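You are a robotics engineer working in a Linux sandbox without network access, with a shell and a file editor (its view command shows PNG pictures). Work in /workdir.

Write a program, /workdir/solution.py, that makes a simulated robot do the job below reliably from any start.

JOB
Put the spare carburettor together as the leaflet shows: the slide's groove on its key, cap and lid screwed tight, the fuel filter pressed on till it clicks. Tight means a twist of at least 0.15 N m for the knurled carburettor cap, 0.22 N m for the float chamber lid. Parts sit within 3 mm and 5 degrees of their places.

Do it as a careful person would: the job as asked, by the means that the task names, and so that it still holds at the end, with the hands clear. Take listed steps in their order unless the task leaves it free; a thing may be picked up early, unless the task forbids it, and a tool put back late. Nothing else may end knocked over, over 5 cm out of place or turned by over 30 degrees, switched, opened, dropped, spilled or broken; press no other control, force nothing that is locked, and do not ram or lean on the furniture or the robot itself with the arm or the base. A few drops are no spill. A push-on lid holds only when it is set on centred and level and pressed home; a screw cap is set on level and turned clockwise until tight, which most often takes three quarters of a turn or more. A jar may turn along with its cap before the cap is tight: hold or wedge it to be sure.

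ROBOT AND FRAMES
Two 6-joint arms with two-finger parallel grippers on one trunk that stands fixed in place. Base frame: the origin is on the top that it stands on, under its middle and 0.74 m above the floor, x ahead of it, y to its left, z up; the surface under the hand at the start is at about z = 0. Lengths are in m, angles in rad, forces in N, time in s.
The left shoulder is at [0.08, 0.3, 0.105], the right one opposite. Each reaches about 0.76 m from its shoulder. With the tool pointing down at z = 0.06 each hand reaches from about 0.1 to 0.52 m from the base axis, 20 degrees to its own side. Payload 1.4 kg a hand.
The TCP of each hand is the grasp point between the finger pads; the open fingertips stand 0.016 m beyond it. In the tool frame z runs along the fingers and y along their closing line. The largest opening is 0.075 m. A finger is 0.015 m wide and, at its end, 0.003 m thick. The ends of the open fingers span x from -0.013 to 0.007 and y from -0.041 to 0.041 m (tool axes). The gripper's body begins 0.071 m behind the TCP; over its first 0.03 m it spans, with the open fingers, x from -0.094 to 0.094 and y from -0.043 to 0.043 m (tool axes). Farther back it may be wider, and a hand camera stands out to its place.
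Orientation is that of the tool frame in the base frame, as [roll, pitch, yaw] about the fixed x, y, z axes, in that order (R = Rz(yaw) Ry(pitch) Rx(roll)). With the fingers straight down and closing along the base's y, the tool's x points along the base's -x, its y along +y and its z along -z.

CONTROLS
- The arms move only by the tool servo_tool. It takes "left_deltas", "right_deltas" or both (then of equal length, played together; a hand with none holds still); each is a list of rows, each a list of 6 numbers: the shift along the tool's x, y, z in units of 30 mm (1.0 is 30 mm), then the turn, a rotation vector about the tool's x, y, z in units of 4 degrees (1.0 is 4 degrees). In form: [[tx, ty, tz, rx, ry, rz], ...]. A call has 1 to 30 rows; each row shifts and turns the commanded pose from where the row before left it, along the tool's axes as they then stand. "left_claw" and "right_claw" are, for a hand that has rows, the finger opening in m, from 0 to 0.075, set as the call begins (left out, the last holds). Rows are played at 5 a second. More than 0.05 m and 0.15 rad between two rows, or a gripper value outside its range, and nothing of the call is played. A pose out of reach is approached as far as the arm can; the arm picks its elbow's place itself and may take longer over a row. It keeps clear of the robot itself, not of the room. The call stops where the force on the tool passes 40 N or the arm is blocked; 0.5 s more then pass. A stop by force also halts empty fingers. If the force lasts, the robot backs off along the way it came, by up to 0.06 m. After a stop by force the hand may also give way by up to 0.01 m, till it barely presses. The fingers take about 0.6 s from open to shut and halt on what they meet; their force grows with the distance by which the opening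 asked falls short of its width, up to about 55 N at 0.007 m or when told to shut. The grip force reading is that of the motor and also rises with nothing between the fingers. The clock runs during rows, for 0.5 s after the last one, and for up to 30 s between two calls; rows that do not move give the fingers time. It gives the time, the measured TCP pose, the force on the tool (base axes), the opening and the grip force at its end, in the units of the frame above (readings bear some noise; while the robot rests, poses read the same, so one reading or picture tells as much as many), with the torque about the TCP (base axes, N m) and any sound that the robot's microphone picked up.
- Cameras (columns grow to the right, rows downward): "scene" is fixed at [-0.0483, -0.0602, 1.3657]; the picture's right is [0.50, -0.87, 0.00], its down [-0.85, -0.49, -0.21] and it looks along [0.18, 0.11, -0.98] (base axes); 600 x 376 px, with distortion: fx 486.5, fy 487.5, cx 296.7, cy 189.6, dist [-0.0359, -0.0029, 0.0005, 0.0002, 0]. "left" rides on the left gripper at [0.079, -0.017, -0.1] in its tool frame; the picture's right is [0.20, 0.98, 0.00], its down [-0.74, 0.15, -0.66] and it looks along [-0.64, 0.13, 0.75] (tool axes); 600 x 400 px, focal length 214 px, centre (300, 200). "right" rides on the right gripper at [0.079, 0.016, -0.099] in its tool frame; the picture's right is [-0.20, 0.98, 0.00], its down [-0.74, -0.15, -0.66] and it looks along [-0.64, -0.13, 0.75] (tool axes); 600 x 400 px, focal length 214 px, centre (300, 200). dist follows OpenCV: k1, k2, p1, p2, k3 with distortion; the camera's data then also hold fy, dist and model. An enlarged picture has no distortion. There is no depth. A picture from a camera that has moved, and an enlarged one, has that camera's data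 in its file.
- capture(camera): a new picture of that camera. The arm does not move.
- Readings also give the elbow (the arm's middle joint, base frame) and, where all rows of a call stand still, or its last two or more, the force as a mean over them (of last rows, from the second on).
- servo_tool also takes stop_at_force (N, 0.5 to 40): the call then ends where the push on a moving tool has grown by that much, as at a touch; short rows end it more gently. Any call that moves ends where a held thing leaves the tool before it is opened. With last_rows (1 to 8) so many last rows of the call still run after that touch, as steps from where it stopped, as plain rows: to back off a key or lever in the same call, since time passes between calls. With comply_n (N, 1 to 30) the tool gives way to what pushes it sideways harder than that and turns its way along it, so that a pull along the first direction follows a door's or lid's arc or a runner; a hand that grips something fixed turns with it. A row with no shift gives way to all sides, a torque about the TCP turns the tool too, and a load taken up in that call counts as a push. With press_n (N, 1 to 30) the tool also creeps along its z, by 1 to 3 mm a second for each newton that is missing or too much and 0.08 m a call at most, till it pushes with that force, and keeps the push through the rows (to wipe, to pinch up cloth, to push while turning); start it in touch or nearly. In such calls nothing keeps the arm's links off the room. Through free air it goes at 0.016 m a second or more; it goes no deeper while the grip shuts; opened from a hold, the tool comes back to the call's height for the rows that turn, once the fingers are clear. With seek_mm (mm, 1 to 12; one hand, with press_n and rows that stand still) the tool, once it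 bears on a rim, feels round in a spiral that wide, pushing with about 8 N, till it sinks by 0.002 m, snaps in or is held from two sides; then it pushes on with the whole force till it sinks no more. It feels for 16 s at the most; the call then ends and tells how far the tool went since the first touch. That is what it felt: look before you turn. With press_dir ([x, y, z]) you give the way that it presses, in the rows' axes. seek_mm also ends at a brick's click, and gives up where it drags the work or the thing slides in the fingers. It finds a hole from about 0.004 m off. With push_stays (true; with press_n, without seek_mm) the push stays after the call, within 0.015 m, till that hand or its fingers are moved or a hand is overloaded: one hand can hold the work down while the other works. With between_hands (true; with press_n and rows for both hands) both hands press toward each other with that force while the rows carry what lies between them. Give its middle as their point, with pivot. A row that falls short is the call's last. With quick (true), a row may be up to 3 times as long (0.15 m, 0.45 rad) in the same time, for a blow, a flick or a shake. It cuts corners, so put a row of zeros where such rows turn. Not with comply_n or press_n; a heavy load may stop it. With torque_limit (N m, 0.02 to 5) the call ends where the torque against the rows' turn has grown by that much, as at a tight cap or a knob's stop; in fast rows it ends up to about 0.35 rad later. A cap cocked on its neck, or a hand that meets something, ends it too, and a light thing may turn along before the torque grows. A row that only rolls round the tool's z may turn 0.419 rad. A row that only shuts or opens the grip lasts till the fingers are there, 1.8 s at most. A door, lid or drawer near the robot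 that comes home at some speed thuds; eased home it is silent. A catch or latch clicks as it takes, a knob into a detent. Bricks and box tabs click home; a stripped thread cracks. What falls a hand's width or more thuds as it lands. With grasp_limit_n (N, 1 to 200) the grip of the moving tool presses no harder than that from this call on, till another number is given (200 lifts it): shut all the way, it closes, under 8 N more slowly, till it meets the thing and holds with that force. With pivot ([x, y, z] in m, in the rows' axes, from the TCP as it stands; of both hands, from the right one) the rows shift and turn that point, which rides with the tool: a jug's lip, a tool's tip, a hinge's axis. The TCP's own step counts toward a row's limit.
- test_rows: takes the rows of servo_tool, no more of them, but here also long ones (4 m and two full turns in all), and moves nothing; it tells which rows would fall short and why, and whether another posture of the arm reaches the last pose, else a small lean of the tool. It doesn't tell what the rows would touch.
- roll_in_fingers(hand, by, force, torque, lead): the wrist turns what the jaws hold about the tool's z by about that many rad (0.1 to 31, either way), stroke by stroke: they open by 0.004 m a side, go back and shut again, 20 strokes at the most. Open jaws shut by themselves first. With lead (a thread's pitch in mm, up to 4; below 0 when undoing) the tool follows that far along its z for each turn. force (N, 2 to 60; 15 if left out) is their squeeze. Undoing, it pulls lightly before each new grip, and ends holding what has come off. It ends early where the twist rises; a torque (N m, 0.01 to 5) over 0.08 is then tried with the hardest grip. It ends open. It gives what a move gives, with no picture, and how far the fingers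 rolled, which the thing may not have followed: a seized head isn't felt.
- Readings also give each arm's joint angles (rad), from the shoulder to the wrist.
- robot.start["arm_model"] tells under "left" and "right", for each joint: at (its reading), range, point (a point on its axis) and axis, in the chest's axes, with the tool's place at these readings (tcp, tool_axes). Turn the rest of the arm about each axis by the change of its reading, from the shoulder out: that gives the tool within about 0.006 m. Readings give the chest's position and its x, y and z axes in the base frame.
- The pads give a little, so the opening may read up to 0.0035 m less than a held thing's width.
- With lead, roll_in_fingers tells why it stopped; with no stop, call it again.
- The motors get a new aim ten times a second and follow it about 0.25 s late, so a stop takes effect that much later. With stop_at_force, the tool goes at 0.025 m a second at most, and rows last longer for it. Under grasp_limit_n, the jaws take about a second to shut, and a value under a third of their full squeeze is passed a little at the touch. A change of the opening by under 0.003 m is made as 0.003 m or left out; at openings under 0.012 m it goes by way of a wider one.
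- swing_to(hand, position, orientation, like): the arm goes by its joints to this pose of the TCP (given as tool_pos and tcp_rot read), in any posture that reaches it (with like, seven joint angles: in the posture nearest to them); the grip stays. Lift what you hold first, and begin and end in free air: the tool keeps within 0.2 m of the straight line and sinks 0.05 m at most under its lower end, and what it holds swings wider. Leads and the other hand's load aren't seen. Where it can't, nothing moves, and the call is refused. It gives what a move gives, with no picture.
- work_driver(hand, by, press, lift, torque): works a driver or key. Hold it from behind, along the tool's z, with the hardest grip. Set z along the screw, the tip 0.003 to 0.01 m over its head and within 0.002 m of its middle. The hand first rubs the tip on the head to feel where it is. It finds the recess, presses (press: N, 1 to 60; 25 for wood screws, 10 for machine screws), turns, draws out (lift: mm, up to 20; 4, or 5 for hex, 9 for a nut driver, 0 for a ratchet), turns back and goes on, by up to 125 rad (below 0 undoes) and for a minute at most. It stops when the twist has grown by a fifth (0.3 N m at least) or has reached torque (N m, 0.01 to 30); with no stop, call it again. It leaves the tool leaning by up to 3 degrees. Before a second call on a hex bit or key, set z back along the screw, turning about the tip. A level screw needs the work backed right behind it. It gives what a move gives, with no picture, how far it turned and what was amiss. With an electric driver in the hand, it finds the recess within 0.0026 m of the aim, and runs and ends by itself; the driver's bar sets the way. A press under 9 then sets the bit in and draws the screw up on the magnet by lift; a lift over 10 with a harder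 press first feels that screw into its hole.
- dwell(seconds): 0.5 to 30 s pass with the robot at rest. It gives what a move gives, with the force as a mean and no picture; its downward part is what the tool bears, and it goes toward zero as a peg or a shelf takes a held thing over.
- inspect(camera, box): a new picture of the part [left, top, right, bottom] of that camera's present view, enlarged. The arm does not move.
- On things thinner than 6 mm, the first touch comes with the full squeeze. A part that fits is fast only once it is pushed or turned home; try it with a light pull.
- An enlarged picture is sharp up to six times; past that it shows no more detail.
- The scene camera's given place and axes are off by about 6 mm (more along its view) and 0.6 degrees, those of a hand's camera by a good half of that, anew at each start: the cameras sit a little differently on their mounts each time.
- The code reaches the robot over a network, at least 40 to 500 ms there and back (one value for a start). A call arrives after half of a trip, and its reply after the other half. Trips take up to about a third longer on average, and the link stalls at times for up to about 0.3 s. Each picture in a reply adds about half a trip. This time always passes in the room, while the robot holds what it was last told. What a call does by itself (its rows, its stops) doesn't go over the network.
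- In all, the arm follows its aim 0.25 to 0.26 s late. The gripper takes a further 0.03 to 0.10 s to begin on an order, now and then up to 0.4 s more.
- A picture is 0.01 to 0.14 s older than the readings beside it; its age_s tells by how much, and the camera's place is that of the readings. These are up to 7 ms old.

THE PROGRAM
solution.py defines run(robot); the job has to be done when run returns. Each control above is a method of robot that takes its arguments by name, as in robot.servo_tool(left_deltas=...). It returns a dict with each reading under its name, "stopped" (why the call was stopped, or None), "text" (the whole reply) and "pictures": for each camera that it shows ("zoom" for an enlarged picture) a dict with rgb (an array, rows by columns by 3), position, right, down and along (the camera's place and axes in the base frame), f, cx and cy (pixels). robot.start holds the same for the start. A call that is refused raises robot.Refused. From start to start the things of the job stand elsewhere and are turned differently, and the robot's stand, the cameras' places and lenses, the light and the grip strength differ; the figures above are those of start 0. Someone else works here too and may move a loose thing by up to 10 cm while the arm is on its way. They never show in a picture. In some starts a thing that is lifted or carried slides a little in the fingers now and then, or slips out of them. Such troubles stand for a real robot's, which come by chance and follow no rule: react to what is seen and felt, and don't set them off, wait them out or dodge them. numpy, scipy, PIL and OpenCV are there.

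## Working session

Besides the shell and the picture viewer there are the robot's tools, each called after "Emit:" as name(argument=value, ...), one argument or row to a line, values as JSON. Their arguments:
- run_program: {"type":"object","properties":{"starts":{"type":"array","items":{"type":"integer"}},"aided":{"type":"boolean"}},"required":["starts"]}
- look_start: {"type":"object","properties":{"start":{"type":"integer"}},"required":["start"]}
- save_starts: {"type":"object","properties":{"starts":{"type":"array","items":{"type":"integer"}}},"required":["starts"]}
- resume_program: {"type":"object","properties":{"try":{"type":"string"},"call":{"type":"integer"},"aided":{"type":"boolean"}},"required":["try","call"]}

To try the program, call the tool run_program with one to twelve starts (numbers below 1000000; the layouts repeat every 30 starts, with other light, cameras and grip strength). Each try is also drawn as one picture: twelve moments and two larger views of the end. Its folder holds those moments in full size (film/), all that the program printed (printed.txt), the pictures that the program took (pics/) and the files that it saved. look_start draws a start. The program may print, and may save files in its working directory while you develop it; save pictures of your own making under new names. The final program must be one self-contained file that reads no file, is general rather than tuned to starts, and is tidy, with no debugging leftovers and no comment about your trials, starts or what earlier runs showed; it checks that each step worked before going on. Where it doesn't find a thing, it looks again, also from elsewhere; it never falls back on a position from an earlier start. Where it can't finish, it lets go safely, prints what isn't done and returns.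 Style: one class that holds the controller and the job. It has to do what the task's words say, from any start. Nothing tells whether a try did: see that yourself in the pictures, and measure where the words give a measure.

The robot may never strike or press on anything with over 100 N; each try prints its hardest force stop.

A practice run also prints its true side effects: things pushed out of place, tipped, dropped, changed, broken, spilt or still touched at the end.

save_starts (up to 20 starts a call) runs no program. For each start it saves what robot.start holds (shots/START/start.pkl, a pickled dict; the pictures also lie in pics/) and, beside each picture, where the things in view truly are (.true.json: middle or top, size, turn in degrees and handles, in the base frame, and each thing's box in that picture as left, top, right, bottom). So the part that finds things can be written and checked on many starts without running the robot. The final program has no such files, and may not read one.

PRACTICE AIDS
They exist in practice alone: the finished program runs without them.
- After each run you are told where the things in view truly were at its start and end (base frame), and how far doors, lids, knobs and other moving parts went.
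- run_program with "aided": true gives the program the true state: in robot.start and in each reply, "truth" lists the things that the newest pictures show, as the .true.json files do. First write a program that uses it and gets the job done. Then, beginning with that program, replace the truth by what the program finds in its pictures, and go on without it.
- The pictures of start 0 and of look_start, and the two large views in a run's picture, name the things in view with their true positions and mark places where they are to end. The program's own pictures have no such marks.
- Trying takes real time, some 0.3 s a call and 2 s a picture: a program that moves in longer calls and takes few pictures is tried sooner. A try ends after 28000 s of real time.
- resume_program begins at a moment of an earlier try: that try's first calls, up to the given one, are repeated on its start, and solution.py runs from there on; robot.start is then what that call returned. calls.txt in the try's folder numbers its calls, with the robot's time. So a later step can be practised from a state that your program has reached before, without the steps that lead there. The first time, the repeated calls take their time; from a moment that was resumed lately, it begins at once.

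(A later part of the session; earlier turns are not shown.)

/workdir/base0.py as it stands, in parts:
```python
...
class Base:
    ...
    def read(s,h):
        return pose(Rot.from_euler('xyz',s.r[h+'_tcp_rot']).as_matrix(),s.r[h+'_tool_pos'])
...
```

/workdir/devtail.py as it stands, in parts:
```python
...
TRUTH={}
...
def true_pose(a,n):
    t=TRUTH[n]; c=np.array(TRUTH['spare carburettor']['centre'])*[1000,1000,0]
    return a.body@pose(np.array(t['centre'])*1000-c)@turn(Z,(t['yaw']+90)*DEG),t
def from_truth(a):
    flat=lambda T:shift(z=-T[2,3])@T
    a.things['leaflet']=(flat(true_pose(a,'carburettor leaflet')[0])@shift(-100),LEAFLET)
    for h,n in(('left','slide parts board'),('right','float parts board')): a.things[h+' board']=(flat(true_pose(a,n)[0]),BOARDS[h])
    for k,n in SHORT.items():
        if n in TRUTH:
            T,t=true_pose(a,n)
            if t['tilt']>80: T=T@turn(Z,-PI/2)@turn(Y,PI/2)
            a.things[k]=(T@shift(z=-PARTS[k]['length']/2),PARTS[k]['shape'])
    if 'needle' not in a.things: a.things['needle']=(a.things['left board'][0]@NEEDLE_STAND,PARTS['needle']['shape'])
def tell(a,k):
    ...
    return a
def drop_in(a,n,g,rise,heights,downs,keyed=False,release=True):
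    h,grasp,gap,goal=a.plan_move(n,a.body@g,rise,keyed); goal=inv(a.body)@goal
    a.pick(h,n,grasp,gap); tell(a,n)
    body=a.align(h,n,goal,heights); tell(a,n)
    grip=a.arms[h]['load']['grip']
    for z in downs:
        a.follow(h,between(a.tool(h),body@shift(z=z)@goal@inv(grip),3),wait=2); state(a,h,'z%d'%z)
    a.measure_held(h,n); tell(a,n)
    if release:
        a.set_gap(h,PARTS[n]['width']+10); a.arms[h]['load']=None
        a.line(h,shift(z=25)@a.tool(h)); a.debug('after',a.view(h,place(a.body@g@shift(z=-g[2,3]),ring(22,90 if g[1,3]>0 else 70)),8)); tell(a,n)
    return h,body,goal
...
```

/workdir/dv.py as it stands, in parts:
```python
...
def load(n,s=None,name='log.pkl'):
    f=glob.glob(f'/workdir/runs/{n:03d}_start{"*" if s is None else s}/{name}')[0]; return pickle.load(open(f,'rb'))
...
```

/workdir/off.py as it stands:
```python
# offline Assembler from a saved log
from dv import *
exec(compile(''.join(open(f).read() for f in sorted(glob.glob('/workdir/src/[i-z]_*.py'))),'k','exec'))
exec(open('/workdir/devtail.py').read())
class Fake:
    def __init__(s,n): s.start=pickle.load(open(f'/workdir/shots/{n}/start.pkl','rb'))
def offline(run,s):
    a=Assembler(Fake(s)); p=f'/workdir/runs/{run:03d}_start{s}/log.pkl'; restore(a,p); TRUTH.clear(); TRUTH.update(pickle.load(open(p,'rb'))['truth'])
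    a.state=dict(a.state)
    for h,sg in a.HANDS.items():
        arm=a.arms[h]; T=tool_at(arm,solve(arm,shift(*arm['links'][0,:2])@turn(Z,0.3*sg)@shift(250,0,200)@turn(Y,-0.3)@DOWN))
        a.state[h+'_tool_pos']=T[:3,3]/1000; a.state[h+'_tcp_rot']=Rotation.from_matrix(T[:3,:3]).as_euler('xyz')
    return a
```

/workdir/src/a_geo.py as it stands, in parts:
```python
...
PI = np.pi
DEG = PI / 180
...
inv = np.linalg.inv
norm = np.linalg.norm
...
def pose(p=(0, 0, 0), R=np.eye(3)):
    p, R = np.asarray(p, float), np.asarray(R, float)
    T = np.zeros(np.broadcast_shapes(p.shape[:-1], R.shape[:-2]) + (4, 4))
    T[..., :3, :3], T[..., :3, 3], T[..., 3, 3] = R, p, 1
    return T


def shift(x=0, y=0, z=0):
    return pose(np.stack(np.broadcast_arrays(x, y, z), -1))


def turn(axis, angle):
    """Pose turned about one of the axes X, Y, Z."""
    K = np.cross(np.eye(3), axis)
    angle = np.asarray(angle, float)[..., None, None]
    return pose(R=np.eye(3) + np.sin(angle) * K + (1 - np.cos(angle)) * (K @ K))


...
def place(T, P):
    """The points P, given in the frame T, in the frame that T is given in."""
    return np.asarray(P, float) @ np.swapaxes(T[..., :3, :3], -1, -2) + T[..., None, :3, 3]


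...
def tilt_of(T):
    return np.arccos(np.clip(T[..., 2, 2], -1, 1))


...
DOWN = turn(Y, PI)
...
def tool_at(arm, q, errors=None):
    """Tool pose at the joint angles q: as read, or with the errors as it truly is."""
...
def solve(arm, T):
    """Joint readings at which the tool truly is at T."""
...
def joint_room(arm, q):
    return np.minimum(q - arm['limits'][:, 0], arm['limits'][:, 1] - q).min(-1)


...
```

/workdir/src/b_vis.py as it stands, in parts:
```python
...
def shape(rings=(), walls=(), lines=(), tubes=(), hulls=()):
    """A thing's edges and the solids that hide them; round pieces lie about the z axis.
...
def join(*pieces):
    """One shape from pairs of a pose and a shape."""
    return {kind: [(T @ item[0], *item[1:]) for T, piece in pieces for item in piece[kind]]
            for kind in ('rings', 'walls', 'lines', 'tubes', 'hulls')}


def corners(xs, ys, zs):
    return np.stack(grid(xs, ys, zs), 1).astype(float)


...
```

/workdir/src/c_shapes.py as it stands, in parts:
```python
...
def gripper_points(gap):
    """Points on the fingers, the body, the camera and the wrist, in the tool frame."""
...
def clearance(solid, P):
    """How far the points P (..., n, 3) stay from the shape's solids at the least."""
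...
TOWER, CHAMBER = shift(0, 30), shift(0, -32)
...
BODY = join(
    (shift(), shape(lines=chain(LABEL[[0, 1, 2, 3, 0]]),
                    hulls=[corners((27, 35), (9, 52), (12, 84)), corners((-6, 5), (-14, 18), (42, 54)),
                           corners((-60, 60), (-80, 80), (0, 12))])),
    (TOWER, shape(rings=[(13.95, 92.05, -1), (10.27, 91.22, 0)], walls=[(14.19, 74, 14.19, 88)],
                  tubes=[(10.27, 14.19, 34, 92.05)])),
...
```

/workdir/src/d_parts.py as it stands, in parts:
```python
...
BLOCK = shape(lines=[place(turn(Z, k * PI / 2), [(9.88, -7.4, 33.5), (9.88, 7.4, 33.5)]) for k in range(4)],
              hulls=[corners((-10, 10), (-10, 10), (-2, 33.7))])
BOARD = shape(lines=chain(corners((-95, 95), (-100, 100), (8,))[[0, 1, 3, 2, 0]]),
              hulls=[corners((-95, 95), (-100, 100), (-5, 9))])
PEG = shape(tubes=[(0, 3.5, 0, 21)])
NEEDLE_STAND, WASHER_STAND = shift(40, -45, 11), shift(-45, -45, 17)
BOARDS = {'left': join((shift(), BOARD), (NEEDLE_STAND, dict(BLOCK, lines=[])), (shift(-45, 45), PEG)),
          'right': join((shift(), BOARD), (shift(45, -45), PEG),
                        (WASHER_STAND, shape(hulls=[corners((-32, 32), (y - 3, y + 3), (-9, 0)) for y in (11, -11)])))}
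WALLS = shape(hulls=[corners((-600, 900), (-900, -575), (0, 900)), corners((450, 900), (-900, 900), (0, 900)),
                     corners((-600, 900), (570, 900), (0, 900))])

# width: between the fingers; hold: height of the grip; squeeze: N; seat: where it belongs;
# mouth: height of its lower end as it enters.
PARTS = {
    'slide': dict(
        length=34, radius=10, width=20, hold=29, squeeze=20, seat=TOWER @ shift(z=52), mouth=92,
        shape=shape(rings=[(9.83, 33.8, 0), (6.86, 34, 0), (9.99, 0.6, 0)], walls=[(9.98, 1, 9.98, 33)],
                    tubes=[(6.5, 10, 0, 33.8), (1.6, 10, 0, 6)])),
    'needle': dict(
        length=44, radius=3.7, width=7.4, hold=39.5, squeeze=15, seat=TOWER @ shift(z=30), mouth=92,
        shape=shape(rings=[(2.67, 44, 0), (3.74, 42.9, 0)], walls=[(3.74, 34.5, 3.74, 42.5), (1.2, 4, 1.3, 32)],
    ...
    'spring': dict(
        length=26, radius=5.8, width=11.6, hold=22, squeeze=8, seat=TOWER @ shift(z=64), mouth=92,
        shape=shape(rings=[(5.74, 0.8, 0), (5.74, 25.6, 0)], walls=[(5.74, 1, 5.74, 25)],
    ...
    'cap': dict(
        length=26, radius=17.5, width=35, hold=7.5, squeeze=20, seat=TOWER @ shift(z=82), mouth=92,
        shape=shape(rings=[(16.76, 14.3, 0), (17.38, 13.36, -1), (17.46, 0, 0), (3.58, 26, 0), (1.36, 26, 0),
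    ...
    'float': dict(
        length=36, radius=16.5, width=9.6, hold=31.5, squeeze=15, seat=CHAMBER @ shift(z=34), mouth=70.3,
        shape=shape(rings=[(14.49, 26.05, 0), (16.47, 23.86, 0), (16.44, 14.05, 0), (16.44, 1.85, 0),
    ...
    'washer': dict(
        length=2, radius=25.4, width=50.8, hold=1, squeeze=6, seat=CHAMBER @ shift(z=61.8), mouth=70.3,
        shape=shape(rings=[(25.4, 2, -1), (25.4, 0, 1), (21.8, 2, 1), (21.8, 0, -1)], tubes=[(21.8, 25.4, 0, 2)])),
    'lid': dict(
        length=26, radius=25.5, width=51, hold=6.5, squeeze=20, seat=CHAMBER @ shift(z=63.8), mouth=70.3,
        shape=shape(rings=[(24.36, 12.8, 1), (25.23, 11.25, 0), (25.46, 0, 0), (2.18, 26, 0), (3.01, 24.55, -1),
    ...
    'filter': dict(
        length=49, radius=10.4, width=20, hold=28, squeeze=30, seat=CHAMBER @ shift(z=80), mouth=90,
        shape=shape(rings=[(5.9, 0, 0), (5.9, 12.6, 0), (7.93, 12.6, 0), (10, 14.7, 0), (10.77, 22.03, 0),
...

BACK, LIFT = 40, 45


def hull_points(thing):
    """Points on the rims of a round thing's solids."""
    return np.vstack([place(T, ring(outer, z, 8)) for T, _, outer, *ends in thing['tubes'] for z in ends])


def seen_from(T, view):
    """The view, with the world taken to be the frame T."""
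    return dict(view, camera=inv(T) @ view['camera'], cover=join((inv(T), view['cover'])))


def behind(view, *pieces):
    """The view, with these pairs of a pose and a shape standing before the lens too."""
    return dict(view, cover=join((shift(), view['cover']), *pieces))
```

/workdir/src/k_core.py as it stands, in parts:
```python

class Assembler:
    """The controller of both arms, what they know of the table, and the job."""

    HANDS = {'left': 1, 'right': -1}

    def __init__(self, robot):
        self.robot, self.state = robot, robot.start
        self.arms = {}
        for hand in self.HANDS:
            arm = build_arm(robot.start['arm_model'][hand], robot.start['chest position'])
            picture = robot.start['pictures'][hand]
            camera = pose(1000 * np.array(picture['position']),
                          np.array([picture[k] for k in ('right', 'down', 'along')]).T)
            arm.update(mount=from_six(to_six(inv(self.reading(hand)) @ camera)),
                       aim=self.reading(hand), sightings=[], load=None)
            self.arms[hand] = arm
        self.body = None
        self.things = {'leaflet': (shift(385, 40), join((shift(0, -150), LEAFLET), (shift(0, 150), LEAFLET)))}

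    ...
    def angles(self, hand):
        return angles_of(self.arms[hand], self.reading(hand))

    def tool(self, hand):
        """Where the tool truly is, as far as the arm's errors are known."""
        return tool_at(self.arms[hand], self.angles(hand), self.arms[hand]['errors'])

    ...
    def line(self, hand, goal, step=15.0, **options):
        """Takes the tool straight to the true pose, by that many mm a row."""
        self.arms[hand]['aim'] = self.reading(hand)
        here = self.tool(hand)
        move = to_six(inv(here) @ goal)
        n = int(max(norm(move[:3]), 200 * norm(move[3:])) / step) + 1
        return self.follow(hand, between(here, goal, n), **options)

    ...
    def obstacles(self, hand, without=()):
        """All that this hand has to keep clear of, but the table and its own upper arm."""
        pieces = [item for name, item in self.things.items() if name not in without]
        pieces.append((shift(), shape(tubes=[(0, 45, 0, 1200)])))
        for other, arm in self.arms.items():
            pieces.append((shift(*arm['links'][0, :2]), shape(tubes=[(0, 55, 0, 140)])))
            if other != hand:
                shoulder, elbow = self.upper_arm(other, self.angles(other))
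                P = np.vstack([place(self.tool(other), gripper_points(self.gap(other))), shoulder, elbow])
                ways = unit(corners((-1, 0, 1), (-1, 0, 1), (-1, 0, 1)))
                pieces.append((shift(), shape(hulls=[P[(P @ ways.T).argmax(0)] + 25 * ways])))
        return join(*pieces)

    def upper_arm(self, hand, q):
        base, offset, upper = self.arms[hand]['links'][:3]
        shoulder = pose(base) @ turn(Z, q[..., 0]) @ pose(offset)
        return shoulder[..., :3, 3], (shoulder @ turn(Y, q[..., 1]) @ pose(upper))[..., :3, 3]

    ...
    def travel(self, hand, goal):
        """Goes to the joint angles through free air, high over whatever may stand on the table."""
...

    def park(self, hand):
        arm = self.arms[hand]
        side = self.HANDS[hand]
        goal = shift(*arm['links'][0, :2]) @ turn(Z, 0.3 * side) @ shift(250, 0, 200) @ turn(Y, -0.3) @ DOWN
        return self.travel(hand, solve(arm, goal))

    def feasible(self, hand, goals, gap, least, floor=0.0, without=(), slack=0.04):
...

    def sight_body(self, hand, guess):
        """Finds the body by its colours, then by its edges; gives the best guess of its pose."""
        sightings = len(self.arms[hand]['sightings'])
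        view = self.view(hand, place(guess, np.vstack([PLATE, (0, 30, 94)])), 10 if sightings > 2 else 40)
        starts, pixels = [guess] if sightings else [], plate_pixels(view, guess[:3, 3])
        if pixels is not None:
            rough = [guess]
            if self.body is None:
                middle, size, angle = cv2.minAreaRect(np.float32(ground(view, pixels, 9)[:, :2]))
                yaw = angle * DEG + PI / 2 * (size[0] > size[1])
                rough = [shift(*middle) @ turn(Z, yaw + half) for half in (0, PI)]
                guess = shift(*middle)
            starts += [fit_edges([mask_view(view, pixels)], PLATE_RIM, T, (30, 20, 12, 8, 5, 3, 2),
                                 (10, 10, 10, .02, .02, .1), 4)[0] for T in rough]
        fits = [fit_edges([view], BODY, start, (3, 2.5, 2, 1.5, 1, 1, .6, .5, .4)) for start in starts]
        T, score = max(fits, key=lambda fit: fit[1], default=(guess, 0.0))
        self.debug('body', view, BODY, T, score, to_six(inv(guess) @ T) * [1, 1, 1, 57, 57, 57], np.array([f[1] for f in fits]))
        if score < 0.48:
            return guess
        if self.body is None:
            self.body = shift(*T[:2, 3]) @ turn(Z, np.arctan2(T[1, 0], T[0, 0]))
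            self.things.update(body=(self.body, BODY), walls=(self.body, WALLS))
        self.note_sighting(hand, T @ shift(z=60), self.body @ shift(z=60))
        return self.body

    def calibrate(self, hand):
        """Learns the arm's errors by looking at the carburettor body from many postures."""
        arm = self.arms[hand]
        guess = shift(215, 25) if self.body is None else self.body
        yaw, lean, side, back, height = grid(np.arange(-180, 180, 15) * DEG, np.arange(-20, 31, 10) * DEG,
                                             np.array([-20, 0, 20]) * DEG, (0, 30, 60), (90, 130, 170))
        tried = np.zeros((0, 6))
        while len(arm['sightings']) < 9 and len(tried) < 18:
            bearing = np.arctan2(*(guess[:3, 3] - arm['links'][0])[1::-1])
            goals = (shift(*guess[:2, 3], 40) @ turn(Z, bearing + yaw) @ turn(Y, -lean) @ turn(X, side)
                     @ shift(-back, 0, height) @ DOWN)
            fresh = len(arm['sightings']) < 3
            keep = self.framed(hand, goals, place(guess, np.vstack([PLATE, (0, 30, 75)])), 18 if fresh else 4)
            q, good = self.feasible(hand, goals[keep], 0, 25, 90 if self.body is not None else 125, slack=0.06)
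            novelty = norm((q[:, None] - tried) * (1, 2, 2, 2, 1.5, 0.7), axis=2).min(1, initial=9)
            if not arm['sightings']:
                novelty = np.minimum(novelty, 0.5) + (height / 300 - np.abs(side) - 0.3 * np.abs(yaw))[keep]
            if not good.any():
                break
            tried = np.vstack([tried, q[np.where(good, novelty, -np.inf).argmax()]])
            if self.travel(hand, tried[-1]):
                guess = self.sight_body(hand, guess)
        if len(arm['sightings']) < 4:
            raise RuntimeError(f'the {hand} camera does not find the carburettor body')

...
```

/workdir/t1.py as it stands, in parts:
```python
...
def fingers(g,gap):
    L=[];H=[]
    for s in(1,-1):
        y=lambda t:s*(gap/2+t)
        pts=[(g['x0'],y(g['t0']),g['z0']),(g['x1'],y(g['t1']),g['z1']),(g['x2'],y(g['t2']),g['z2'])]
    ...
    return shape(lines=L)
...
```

View /workdir/v/a.png

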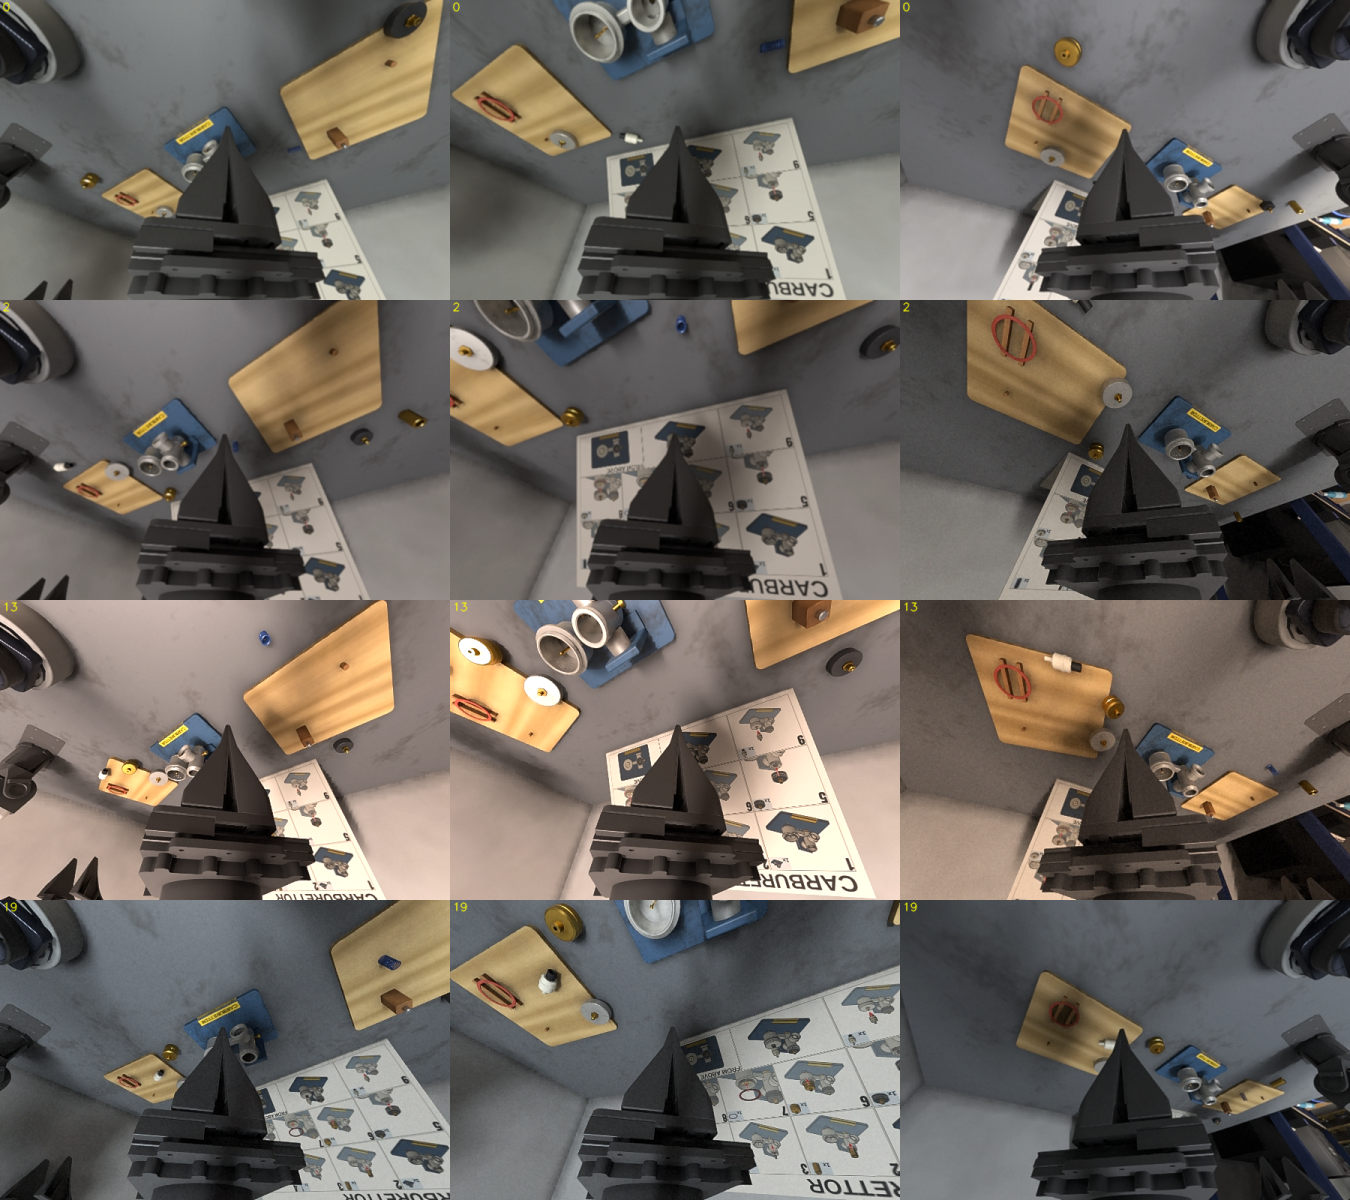

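```bash
cd /workdir; cp -r src old/src_ctx3; python3 - <<'E'
import re
s=open('src/d_parts.py').read()
s=s.replace('''BOARDS = {'left': join((shift(), BOARD), (NEEDLE_STAND, dict(BLOCK, lines=[])), (shift(-45, 45), PEG)),
          'right': join((shift(), BOARD), (shift(45, -45), PEG),
                        (WASHER_STAND, shape(hulls=[corners((-32, 32), (y - 3, y + 3), (-9, 0)) for y in (11, -11)])))}''',
'''RAILS = shape(hulls=[corners((-32, 32), (y - 3, y + 3), (-9, 0)) for y in (11, -11)])
STANDS = {'left': join((NEEDLE_STAND, BLOCK), (shift(-45, 45), PEG)),
          'right': join((WASHER_STAND, RAILS), (shift(45, -45), PEG))}''')
s=s.replace('''# width: between the fingers; hold: height of the grip; squeeze: N; seat: where it belongs;
# mouth: height of its lower end as it enters.''','''# The parts in the leaflet's order. width: between the fingers; hold: height of the grip;
# squeeze: N; site, seat: where it belongs; mouth, drops: heights of its lower end as it
# enters, and at which it may be let go; twist: N m that it needs.''')
s=s.replace("seat=TOWER @ shift(z=52), mouth=92,","site=TOWER, seat=50, mouth=92, drops=(70,),")
s=s.replace("seat=TOWER @ shift(z=30), mouth=92,","site=TOWER, seat=32, mouth=92, drops=(58, 62, 65),")
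s=s.replace("seat=TOWER @ shift(z=64), mouth=92,","site=TOWER, seat=66, mouth=92, drops=(76, 79, 82),")
s=s.replace("seat=TOWER @ shift(z=82), mouth=92,","site=TOWER, seat=83, mouth=92, drops=(86,),\n        twist=0.15,")
s=s.replace("seat=CHAMBER @ shift(z=34), mouth=70.3,","site=CHAMBER, seat=34, mouth=70.3, drops=(45, 49, 53),")
s=s.replace("seat=CHAMBER @ shift(z=61.8), mouth=70.3,","site=CHAMBER, seat=61.8, mouth=70.3, drops=(66, 68),")
s=s.replace("seat=CHAMBER @ shift(z=63.8), mouth=70.3,","site=CHAMBER, seat=63.3, mouth=70.3, drops=(66,),\n        twist=0.22,")
s=s.replace("squeeze=30, seat=CHAMBER @ shift(z=80), mouth=90,","squeeze=200, site=CHAMBER, seat=79, mouth=89.5, drops=(78,),")
s=s.replace('''

BACK, LIFT = 40, 45
''','''
BACK, LIFT = 40, 45
YAWS, LEANS, DEPTHS = np.arange(0, 360, 10) * DEG, np.arange(-180, 180, 5) * DEG, np.array([11, 13, 14.5])


def grasps_of(name):
    """Poses of the tool in the part's frame: by yaw about the part, lean, and depth along the fingers."""
    return (shift(z=PARTS[name]['hold']) @ turn(Z, YAWS[:, None, None]) @ turn(Y, LEANS[:, None])
            @ DOWN @ shift(2, 0, -DEPTHS))


def seat_of(name, z=None):
    """The part's pose in the body's frame when it is home, or at that height over its seat."""
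    return PARTS[name]['site'] @ shift(z=PARTS[name]['seat'] if z is None else z)


def resting(name, tilt, heading=0.0):
    """The part's pose when it rests on the level z = 0 at that tilt, with its middle over the origin."""
    T = turn(Y, tilt) @ shift(z=-PARTS[name]['length'] / 2)
    lowest = min(place(T, [(x, 0, z)])[0, 2] for _, _, r, *ends in PARTS[name]['shape']['tubes']
                 for x in (r, -r) for z in ends)
    return shift(z=-lowest) @ turn(Z, heading) @ T


def levelled(T):
    """The pose, turned about its own z so that its y lies level."""
    return T @ turn(Z, np.arctan2(-T[2, 1], -T[2, 0]))
''')
open('src/d_parts.py','w').write(s)

s=open('src/k_core.py').read()
s=s.replace('''

class Assembler:''','''

class Trouble(Exception):
    """Something that keeps the job from going on."""


class Assembler:''')
s=s.replace('''        self.body = None
''','''        self.body, self.fitted = None, []
''')
s=s.replace('''            if other != hand:
                shoulder, elbow = self.upper_arm(other, self.angles(other))
                P = np.vstack([place(self.tool(other), gripper_points(self.gap(other))), shoulder, elbow])
''','''            if other != hand:
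                q = self.parked(other)
                P = np.vstack([place(tool_at(arm, q, arm['errors']), gripper_points(75)), *self.upper_arm(other, q)])
''')
s=s.replace('''"""All that this hand has to keep clear of, but the table and its own upper arm."""''','''"""What this hand has to keep clear of, but the table and its own arm; the other arm is parked."""''')
s=s.replace('''    def park(self, hand):
        arm = self.arms[hand]
        side = self.HANDS[hand]
        goal = shift(*arm['links'][0, :2]) @ turn(Z, 0.3 * side) @ shift(250, 0, 200) @ turn(Y, -0.3) @ DOWN
        return self.travel(hand, solve(arm, goal))
''','''    def parked(self, hand):
        arm = self.arms[hand]
        return solve(arm, shift(*arm['links'][0, :2]) @ turn(Z, 0.3 * self.HANDS[hand])
                     @ shift(250, 0, 200) @ turn(Y, -0.3) @ DOWN)

    def park(self, hand):
        for _ in range(3):
            if np.abs(self.angles(hand) - self.parked(hand)).max() < 0.1 or self.travel(hand, self.parked(hand)):
                return
            self.line(hand, shift(z=20) @ self.tool(hand), 5)
        raise Trouble(f'the {hand} arm finds no way back')

    def make_way(self, hand):
        """Parks the other arm."""
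        self.park('right' if hand == 'left' else 'left')
''')
s=s.replace('''            self.body = shift(*T[:2, 3]) @ turn(Z, np.arctan2(T[1, 0], T[0, 0]))
            self.things.update(body=(self.body, BODY), walls=(self.body, WALLS))
''','''            self.set_body(T)
            self.things['walls'] = (self.body, WALLS)
''')
s=s.replace('''    def sight_body(self, hand, guess):''','''    def set_body(self, T):
        """Takes note of where the body stands, with the parts that are in it so far."""
        self.body = shift(*T[:2, 3]) @ turn(Z, np.arctan2(T[1, 0], T[0, 0]))
        self.things['body'] = (self.body, join((shift(), BODY), *((seat_of(n), PARTS[n]['shape']) for n in self.fitted)))

    def sight_body(self, hand, guess):''')
s=s.replace("raise RuntimeError(","raise Trouble(")
open('src/k_core.py','w').write(s)
E
cat > src/l_plan.py <<'E'

    # -------------------------------------------------------------- planning

    def ease(self, hand, name, tools, stages):
        """How easily the tool takes each pose, from 0 to 1; minus infinity where it cannot.

        A stage is a rise, a way back along the fingers, the openings and the clearance needed there.
        """
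        arm, solid = self.arms[hand], self.obstacles(hand, (name,))
        merit = np.full(len(tools), 1.0)
        for rise, back, gaps, least in stages:
            some = np.flatnonzero(merit > 0)
            q = solve(arm, shift(z=rise) @ tools[some] @ shift(z=-back))
            merit[some] = np.minimum(merit[some], (joint_room(arm, q) - 0.05) / 0.3)
            q, some = q[merit[some] > 0], some[merit[some] > 0]
            room = self.room(hand, q, np.vstack([gripper_points(gap) for gap in gaps]), solid) - least
            merit[some] = np.minimum(merit[some], np.minimum(room, 0.5 + room / 8))
        return np.where(merit > 0, merit, -np.inf)

    def pick_ease(self, hand, name, tools, margin=8, least=1.2):
        """How easily the part is taken or laid down with these tool poses; an upright tool is best."""
        width = PARTS[name]['width']
        gap = min(75, width + margin)
        stages = (0, 0, (gap, width), least), (0, BACK, (gap,), 3), (LIFT, 0, (gap,), 3)
        return self.ease(hand, name, tools, stages) - tilt_of(tools @ DOWN)

    def seat_ease(self, hand, name, grasps, least=1.0):
        """How easily the part is put in with these grasps, and the height for letting it go."""
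        part = PARTS[name]
        merits = []
        for drop in part['drops']:
            tools = self.body @ seat_of(name, drop) @ grasps
            gaps = (part['width'], part['width'] + 8)
            stages = (0, 0, gaps, least), (max(part['mouth'] + 10 - drop, 22), 0, gaps, 3)
            merits.append(self.ease(hand, name, tools, stages) - tilt_of(tools @ DOWN) - (drop - part['drops'][0]) / 8)
        return np.max(merits, 0), np.array(part['drops'])[np.argmax(merits, 0)]

    def grasp_table(self, name, T=None):
        """The merit of each hand and grasp for the part resting at T, or else for putting it in."""
        grasps = grasps_of(name)
        tools = (self.body if T is None else T) @ grasps
        askew = 0.05 if T is None or tilt_of(T) > 0.7 else np.sin(tilt_of(T)) + 0.05
        some = (-tools[..., 2, 2] > np.cos(66 * DEG)) & (np.abs(tools[..., 2, 1]) < askew)
        table = np.full((2, *some.shape), -np.inf)
        for k, hand in enumerate(self.HANDS):
            table[k, some] = (self.seat_ease(hand, name, grasps[some])[0] if T is None
                              else self.pick_ease(hand, name, tools[some]))
        return table - DEPTHS / 20

    def free_spots(self, name):
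        """A few places on the table or on a board, with room about them and within easy reach."""
        P = corners(np.arange(120, 461, 20), np.arange(-480, 481, 20), (0,))
        boards = [hand + ' board' for hand in self.HANDS if hand + ' board' in self.things]
        room = clearance(self.obstacles(None, (name, *boards)), P[:, None] + 12 * Z)
        for board in boards:
            inside = ((95, 100) - np.abs(place(inv(self.things[board][0]), P)[:, :2])).min(1)
            room = np.minimum(room, np.abs(inside) + 15 * (inside > 0))
            P[inside > 0, 2] = 9
        spots = []
        for arm in self.arms.values():
            merit = np.minimum(room, 70) - np.abs(norm((P - arm['links'][0])[:, :2], axis=1) - 290) / 5 - np.abs(P[:, 1]) / 20
            merit[room < PARTS[name]['radius'] + 25] = -np.inf
            for _ in range(3):
                if merit.max() > -np.inf:
                    spots.append(P[merit.argmax()])
                    merit[norm(P - spots[-1], axis=1) < 90] = -np.inf
        return spots

    def plan(self, name):
        """The hand and grasp for the part, and where to lay it down if it can't go in from where it is."""
        T, thing = self.things[name]
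        upright = tilt_of(T) < 0.7
        keyed = name == 'slide' and upright
        poses = [T if upright else levelled(T)]
        if name == 'spring' and not upright:
            poses.append(levelled(T @ shift(z=PARTS[name]['length']) @ DOWN))
        starts = np.array([self.grasp_table(name, T) for T in poses])

        def spun(table):
            return table if keyed else table.max(-3, keepdims=True)

        final = spun(self.grasp_table(name))
        merit, rest = starts + final, None
        if merit.max() == -np.inf or name == 'slide' and not upright:
            ways = [resting(name, 0, yaw) for yaw in YAWS[::9 if keyed else 36] if name not in ('needle', 'filter')]
            ways += [resting(name, PI / 2, yaw) for yaw in YAWS[::2] if name != 'washer' and not keyed]
            rests = [pose(spot) @ way for spot in self.free_spots(name) for way in ways]
            if not rests:
                raise Trouble(f'there is no room to lay the {name} down')
            tables = np.array([spun(self.grasp_table(name, T)) for T in rests])
            worth = np.array([(table + final).max() if name != 'slide' or tilt_of(T) < 0.7 else -np.inf
                              for T, table in zip(rests, tables)])
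            onward = np.array([((table + tables).reshape(len(rests), -1).max(1) + worth).max() for table in tables])
            worth = np.maximum(worth, onward - 3)
            k = np.argmax([(starts + table).max() for table in tables] + worth)
            merit, rest = starts + tables[k] + worth[k], rests[k]
        if merit.max() == -np.inf:
            raise Trouble(f'no hand can bring the {name} from where it lies')
        start, hand, *grasp = np.unravel_index(merit.argmax(), merit.shape)
        self.debug('plan', None, None, None, name, list(self.HANDS)[hand], np.degrees([YAWS[grasp[0]], LEANS[grasp[1]]]), DEPTHS[grasp[2]], merit.max(), starts[(start, hand, *grasp)], None if rest is None else (rest[:3, 3], rest[:3, 2]))
        self.things[name] = (poses[start], thing)
        return list(self.HANDS)[hand], grasps_of(name)[tuple(grasp)], rest
E
cat > t19.py <<'E'
from off import *
import json
def from_shot(s):
    a=Assembler(Fake(s)); TRUTH.clear()
    for f in glob.glob(f'/workdir/shots/{s}/pics/*.true.json'):
        d=json.load(open(f))
        for t in (d if isinstance(d,list) else d.get('things',d)): TRUTH[t['name']]=t
    c=np.array(TRUTH['spare carburettor']['centre'])*1000
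    a.set_body(shift(*c[:2])); a.things['walls']=(a.body,WALLS); from_truth(a); return a
if __name__=='__main__':
  for s in map(int,sys.argv[1:]):
    try: a=from_shot(s)
    except KeyError as e: print(s,'no',e); continue
    print('=====',s,a.body[:2,3])
    for n in PARTS:
        if n in a.things:
            t=time.time()
            try: a.plan(n)
            except Trouble as e: print('   TROUBLE',e,a.things[n][0][:3,3],a.things[n][0][:3,2])
            if time.time()-t>5: print('      %.1fs'%(time.time()-t))
            del a.things[n]
        a.fitted.append(n); a.set_body(a.body)
E
python3 - <<'E'
s=open('/workdir/devtail.py').read()
s=s.replace("a.things[h+' board']=(flat(true_pose(a,n)[0]),BOARDS[h])","a.things[h+' board']=(flat(true_pose(a,n)[0]),BOARD); a.things[h+' stands']=(flat(true_pose(a,n)[0]),STANDS[h])")
s=s.replace("def from_truth(a):","def from_truth(a,only=None):").replace("        if n in TRUTH:\n            T,t","        if n in TRUTH and k not in a.fitted and only in(None,k):\n            T,t").replace("if 'needle' not in a.things:","if 'needle' not in a.things and 'needle' not in a.fitted and only is None:")
i=s.index('def drop_in'); s=s[:i]
open('/workdir/devtail.py','w').write(s)
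E
cat shots/0/pics/000_scene.true.json | head -c 400; python3 t19.py 4 5
```

```text
{"time_s": 0.0, "things": [{"name": "spare carburettor", "centre": [0.285, 0.077, 0.046], "size": [0.16, 0.12, 0.092], "yaw": -90.0, "tilt": 0, "foot_top_z": [0.0, 0.092], "box": [277, 143, 343, 203]}, {"name": "throttle slide", "centre": [0.207, 0.473, 0.017], "size": [0.02, 0.02, 0.034], "yaw": -106.0, "tilt": 0, "foot_top_z": [0.0, 0.034], "box": [174, 124, 184, 135]}, {"name": "jet needle", "c===== 4 [285.  77.]
    0 plan slide left [240.  -5.] 11.00 0.08 0.36 None
    0 plan needle left [  0. -10.] 14.50 -0.38 -0.16 None
    0 plan spring left [40. -5.] 13.00 0.14 0.26 None
    0 plan cap left [170.   0.] 11.00 0.11 0.11 None
    0 plan float left [  0. -10.] 11.00 0.38 0.28 None
      6.0s
    0 plan washer right [0. 0.] 13.00 0.14 0.35 None
    0 plan lid right [110. -10.] 14.50 -0.17 -0.07 None
    0 plan filter right [  0. -90.] 13.00 -0.58 -0.05 (array([152.25,  -1.22,  10.77]), array([-0.5 ,  0.87,  0.  ]))
      11.0s
===== 5 [235. -23.]
    0 plan slide left [ 0. -5.] 11.00 -0.19 0.15 None
    0 plan needle left [  0. -10.] 14.50 -0.49 -0.16 None
    0 plan spring left [0. 0.] 13.00 0.03 0.35 None
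      5.8s
    0 plan cap left [20.  0.] 13.00 0.05 0.26 None
    0 plan float right [220.  -5.] 11.00 0.52 0.36 None
      5.9s
    0 plan washer right [0. 0.] 14.50 0.39 0.28 None
    0 plan lid right [10.  0.] 14.50 0.29 0.25 None
    0 plan filter right [180.  65.] 13.00 -0.98 -0.20 None
```

```bash
cd /workdir; export OMP_NUM_THREADS=1 OPENBLAS_NUM_THREADS=1; (python3 t19.py 0 1 2 3 6 7 8 9 10 > v/p1.txt 2>&1 &) ; python3 t19.py 11 12 13 14 15 16 17 18 19 > v/p2.txt 2>&1; sleep 20; cat v/p1.txt v/p2.txt | grep -v 's$' | awk '/=====|TROUBLE|array|filter|no /{print; next} {n=NF; if ($(n-2)<-0.7) print}' | cut -c1-170
```

```text
===== 11 [285. -73.]
    0 plan filter right [  0. -90.] 11.00 -0.02 0.41 (array([96.98, 88.38, 10.77]), array([ 0.94, -0.34,  0.  ]))
===== 12 [185.  27.]
    0 plan filter right [180.  65.] 13.00 -0.98 -0.20 None
===== 13 [285.  27.]
    0 plan filter right [  0. -65.] 11.00 -1.37 -0.69 None
===== 14 [285.  27.]
    0 plan filter right [180.  65.] 13.00 -0.98 -0.20 None
===== 15 [285. -73.]
    0 plan filter right [180.  90.] 11.00 -0.01 0.42 (array([127.75,   1.22,  10.77]), array([ 0.5 , -0.87,  0.  ]))
===== 16 [285. -23.]
    0 plan filter right [   0. -100.] 11.00 -0.74 -0.06 (array([144.25,  -4.13,  10.77]), array([-0.17,  0.98,  0.  ]))
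===== 17 [235. -23.]
    0 plan filter right [180.  65.] 13.00 -0.98 -0.20 None
===== 18 [285.  77.]
    0 plan filter right [180.  65.] 13.00 -1.29 -0.51 None
===== 19 [285. 127.]
    0 plan filter left [180.  65.] 13.00 -0.98 -0.20 None
```

```bash
cd /workdir; sleep 60; cat v/p1.txt | cut -c1-170 | head -70; grep -c plan v/p2.txt
```

```text
===== 0 [285.  77.]
    0 plan slide left [70.  0.] 11.00 0.24 0.45 None
    0 plan needle left [  0. -10.] 14.50 -0.38 -0.16 None
    0 plan spring left [180.  90.] 14.50 -2.35 0.06 (array([130.04, 111.64,   5.74]), array([0.77, 0.64, 0.  ]))
      19.8s
    0 plan float right [ 50. -15.] 11.00 0.19 0.19 None
      5.5s
    0 plan washer right [0. 0.] 13.00 0.14 0.35 None
    0 plan lid right [160.   0.] 14.50 -0.11 0.25 None
    0 plan filter right [180.  65.] 13.00 -0.98 -0.20 None
===== 1 [235.  27.]
    0 plan slide left [60.  0.] 11.00 0.18 0.40 None
    0 plan needle left [  0. -10.] 14.50 -0.39 -0.16 None
      5.1s
    0 plan spring left [130.  -5.] 13.00 0.13 0.26 None
      5.2s
    0 plan cap left [150.   0.] 13.00 0.12 0.26 None
    0 plan float right [150. -10.] 11.00 0.30 0.20 None
      6.6s
    0 plan washer right [0. 0.] 13.00 0.35 0.35 None
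    0 plan lid right [320. -10.] 14.50 -0.69 -0.67 None
    0 plan filter right [  0. -90.] 11.00 -0.10 0.33 (array([ 315.75, -444.13,   10.77]), array([0.17, 0.98, 0.  ]))
      9.8s
===== 2 [235.  27.]
    0 plan slide left [350. -10.] 13.00 0.03 0.18 None
    0 plan needle left [  0. -10.] 14.50 -0.38 -0.16 None
    0 plan spring left [130.  -5.] 13.00 0.13 0.26 None
      5.4s
    0 plan cap left [80.  0.] 13.00 0.13 0.26 None
    0 plan float right [120. -10.] 11.00 0.38 0.28 None
      5.9s
    0 plan washer right [0. 0.] 13.00 0.35 0.35 None
    0 plan lid right [120.   0.] 14.50 0.09 0.12 None
    0 plan filter left [180.  50.] 14.50 -1.18 -0.53 None
===== 3 [235.  27.]
    0 plan slide left [180.  90.] 11.00 -3.03 0.43 (array([315.97, 165.81,  10.  ]), array([-0.94, -0.34,  0.  ]))
      18.9s
    0 plan needle left [  0. -10.] 14.50 -0.39 -0.16 None
      5.2s
    0 plan spring left [ 0. -5.] 13.00 0.13 0.26 None
    0 plan cap left [90.  0.] 13.00 0.12 0.26 None
    0 plan float right [190. -10.] 11.00 0.38 0.28 None
      5.5s
    0 plan washer right [0. 0.] 13.00 0.35 0.35 None
    0 plan lid right [270.   0.] 14.50 0.21 0.25 None
    0 plan filter right [180.  65.] 13.00 -0.98 -0.20 None
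===== 6 [285.  27.]
    0 plan slide left [200.   0.] 11.00 0.13 0.39 None
    0 plan needle left [  0. -10.] 14.50 -0.46 -0.16 None
    0 plan spring left [140.   0.] 13.00 0.06 0.35 None
      5.5s
    0 plan cap left [60.  0.] 13.00 0.08 0.26 None
    0 plan float right [  0. -10.] 11.00 0.38 0.28 None
      5.7s
    0 plan washer right [0. 0.] 13.00 0.35 0.35 None
    0 plan lid right [80.  0.] 14.50 0.10 0.25 None
    0 plan filter right [  0. -65.] 13.00 -0.98 -0.20 None
===== 7 [285. -73.]
    0 plan slide left [270. -15.] 13.00 -0.21 0.09 None
    0 plan needle left [  0. -15.] 14.50 -0.69 -0.32 None
    0 plan spring left [ 0. 10.] 13.00 -0.24 0.18 None
      5.5s
    0 plan cap left [140.   0.] 13.00 -0.27 0.26 None
    0 plan float right [90. -5.] 11.00 0.52 0.36 None
      5.5s
    0 plan washer right [0. 0.] 14.50 0.39 0.28 None
    0 plan lid right [160.   0.] 14.50 0.29 0.25 None
    0 plan filter right [  0. -65.] 11.00 -1.22 -0.53 None
===== 8 [285.  77.]
    0 plan slide left [310. -10.] 13.00 0.07 0.18 None
70
```

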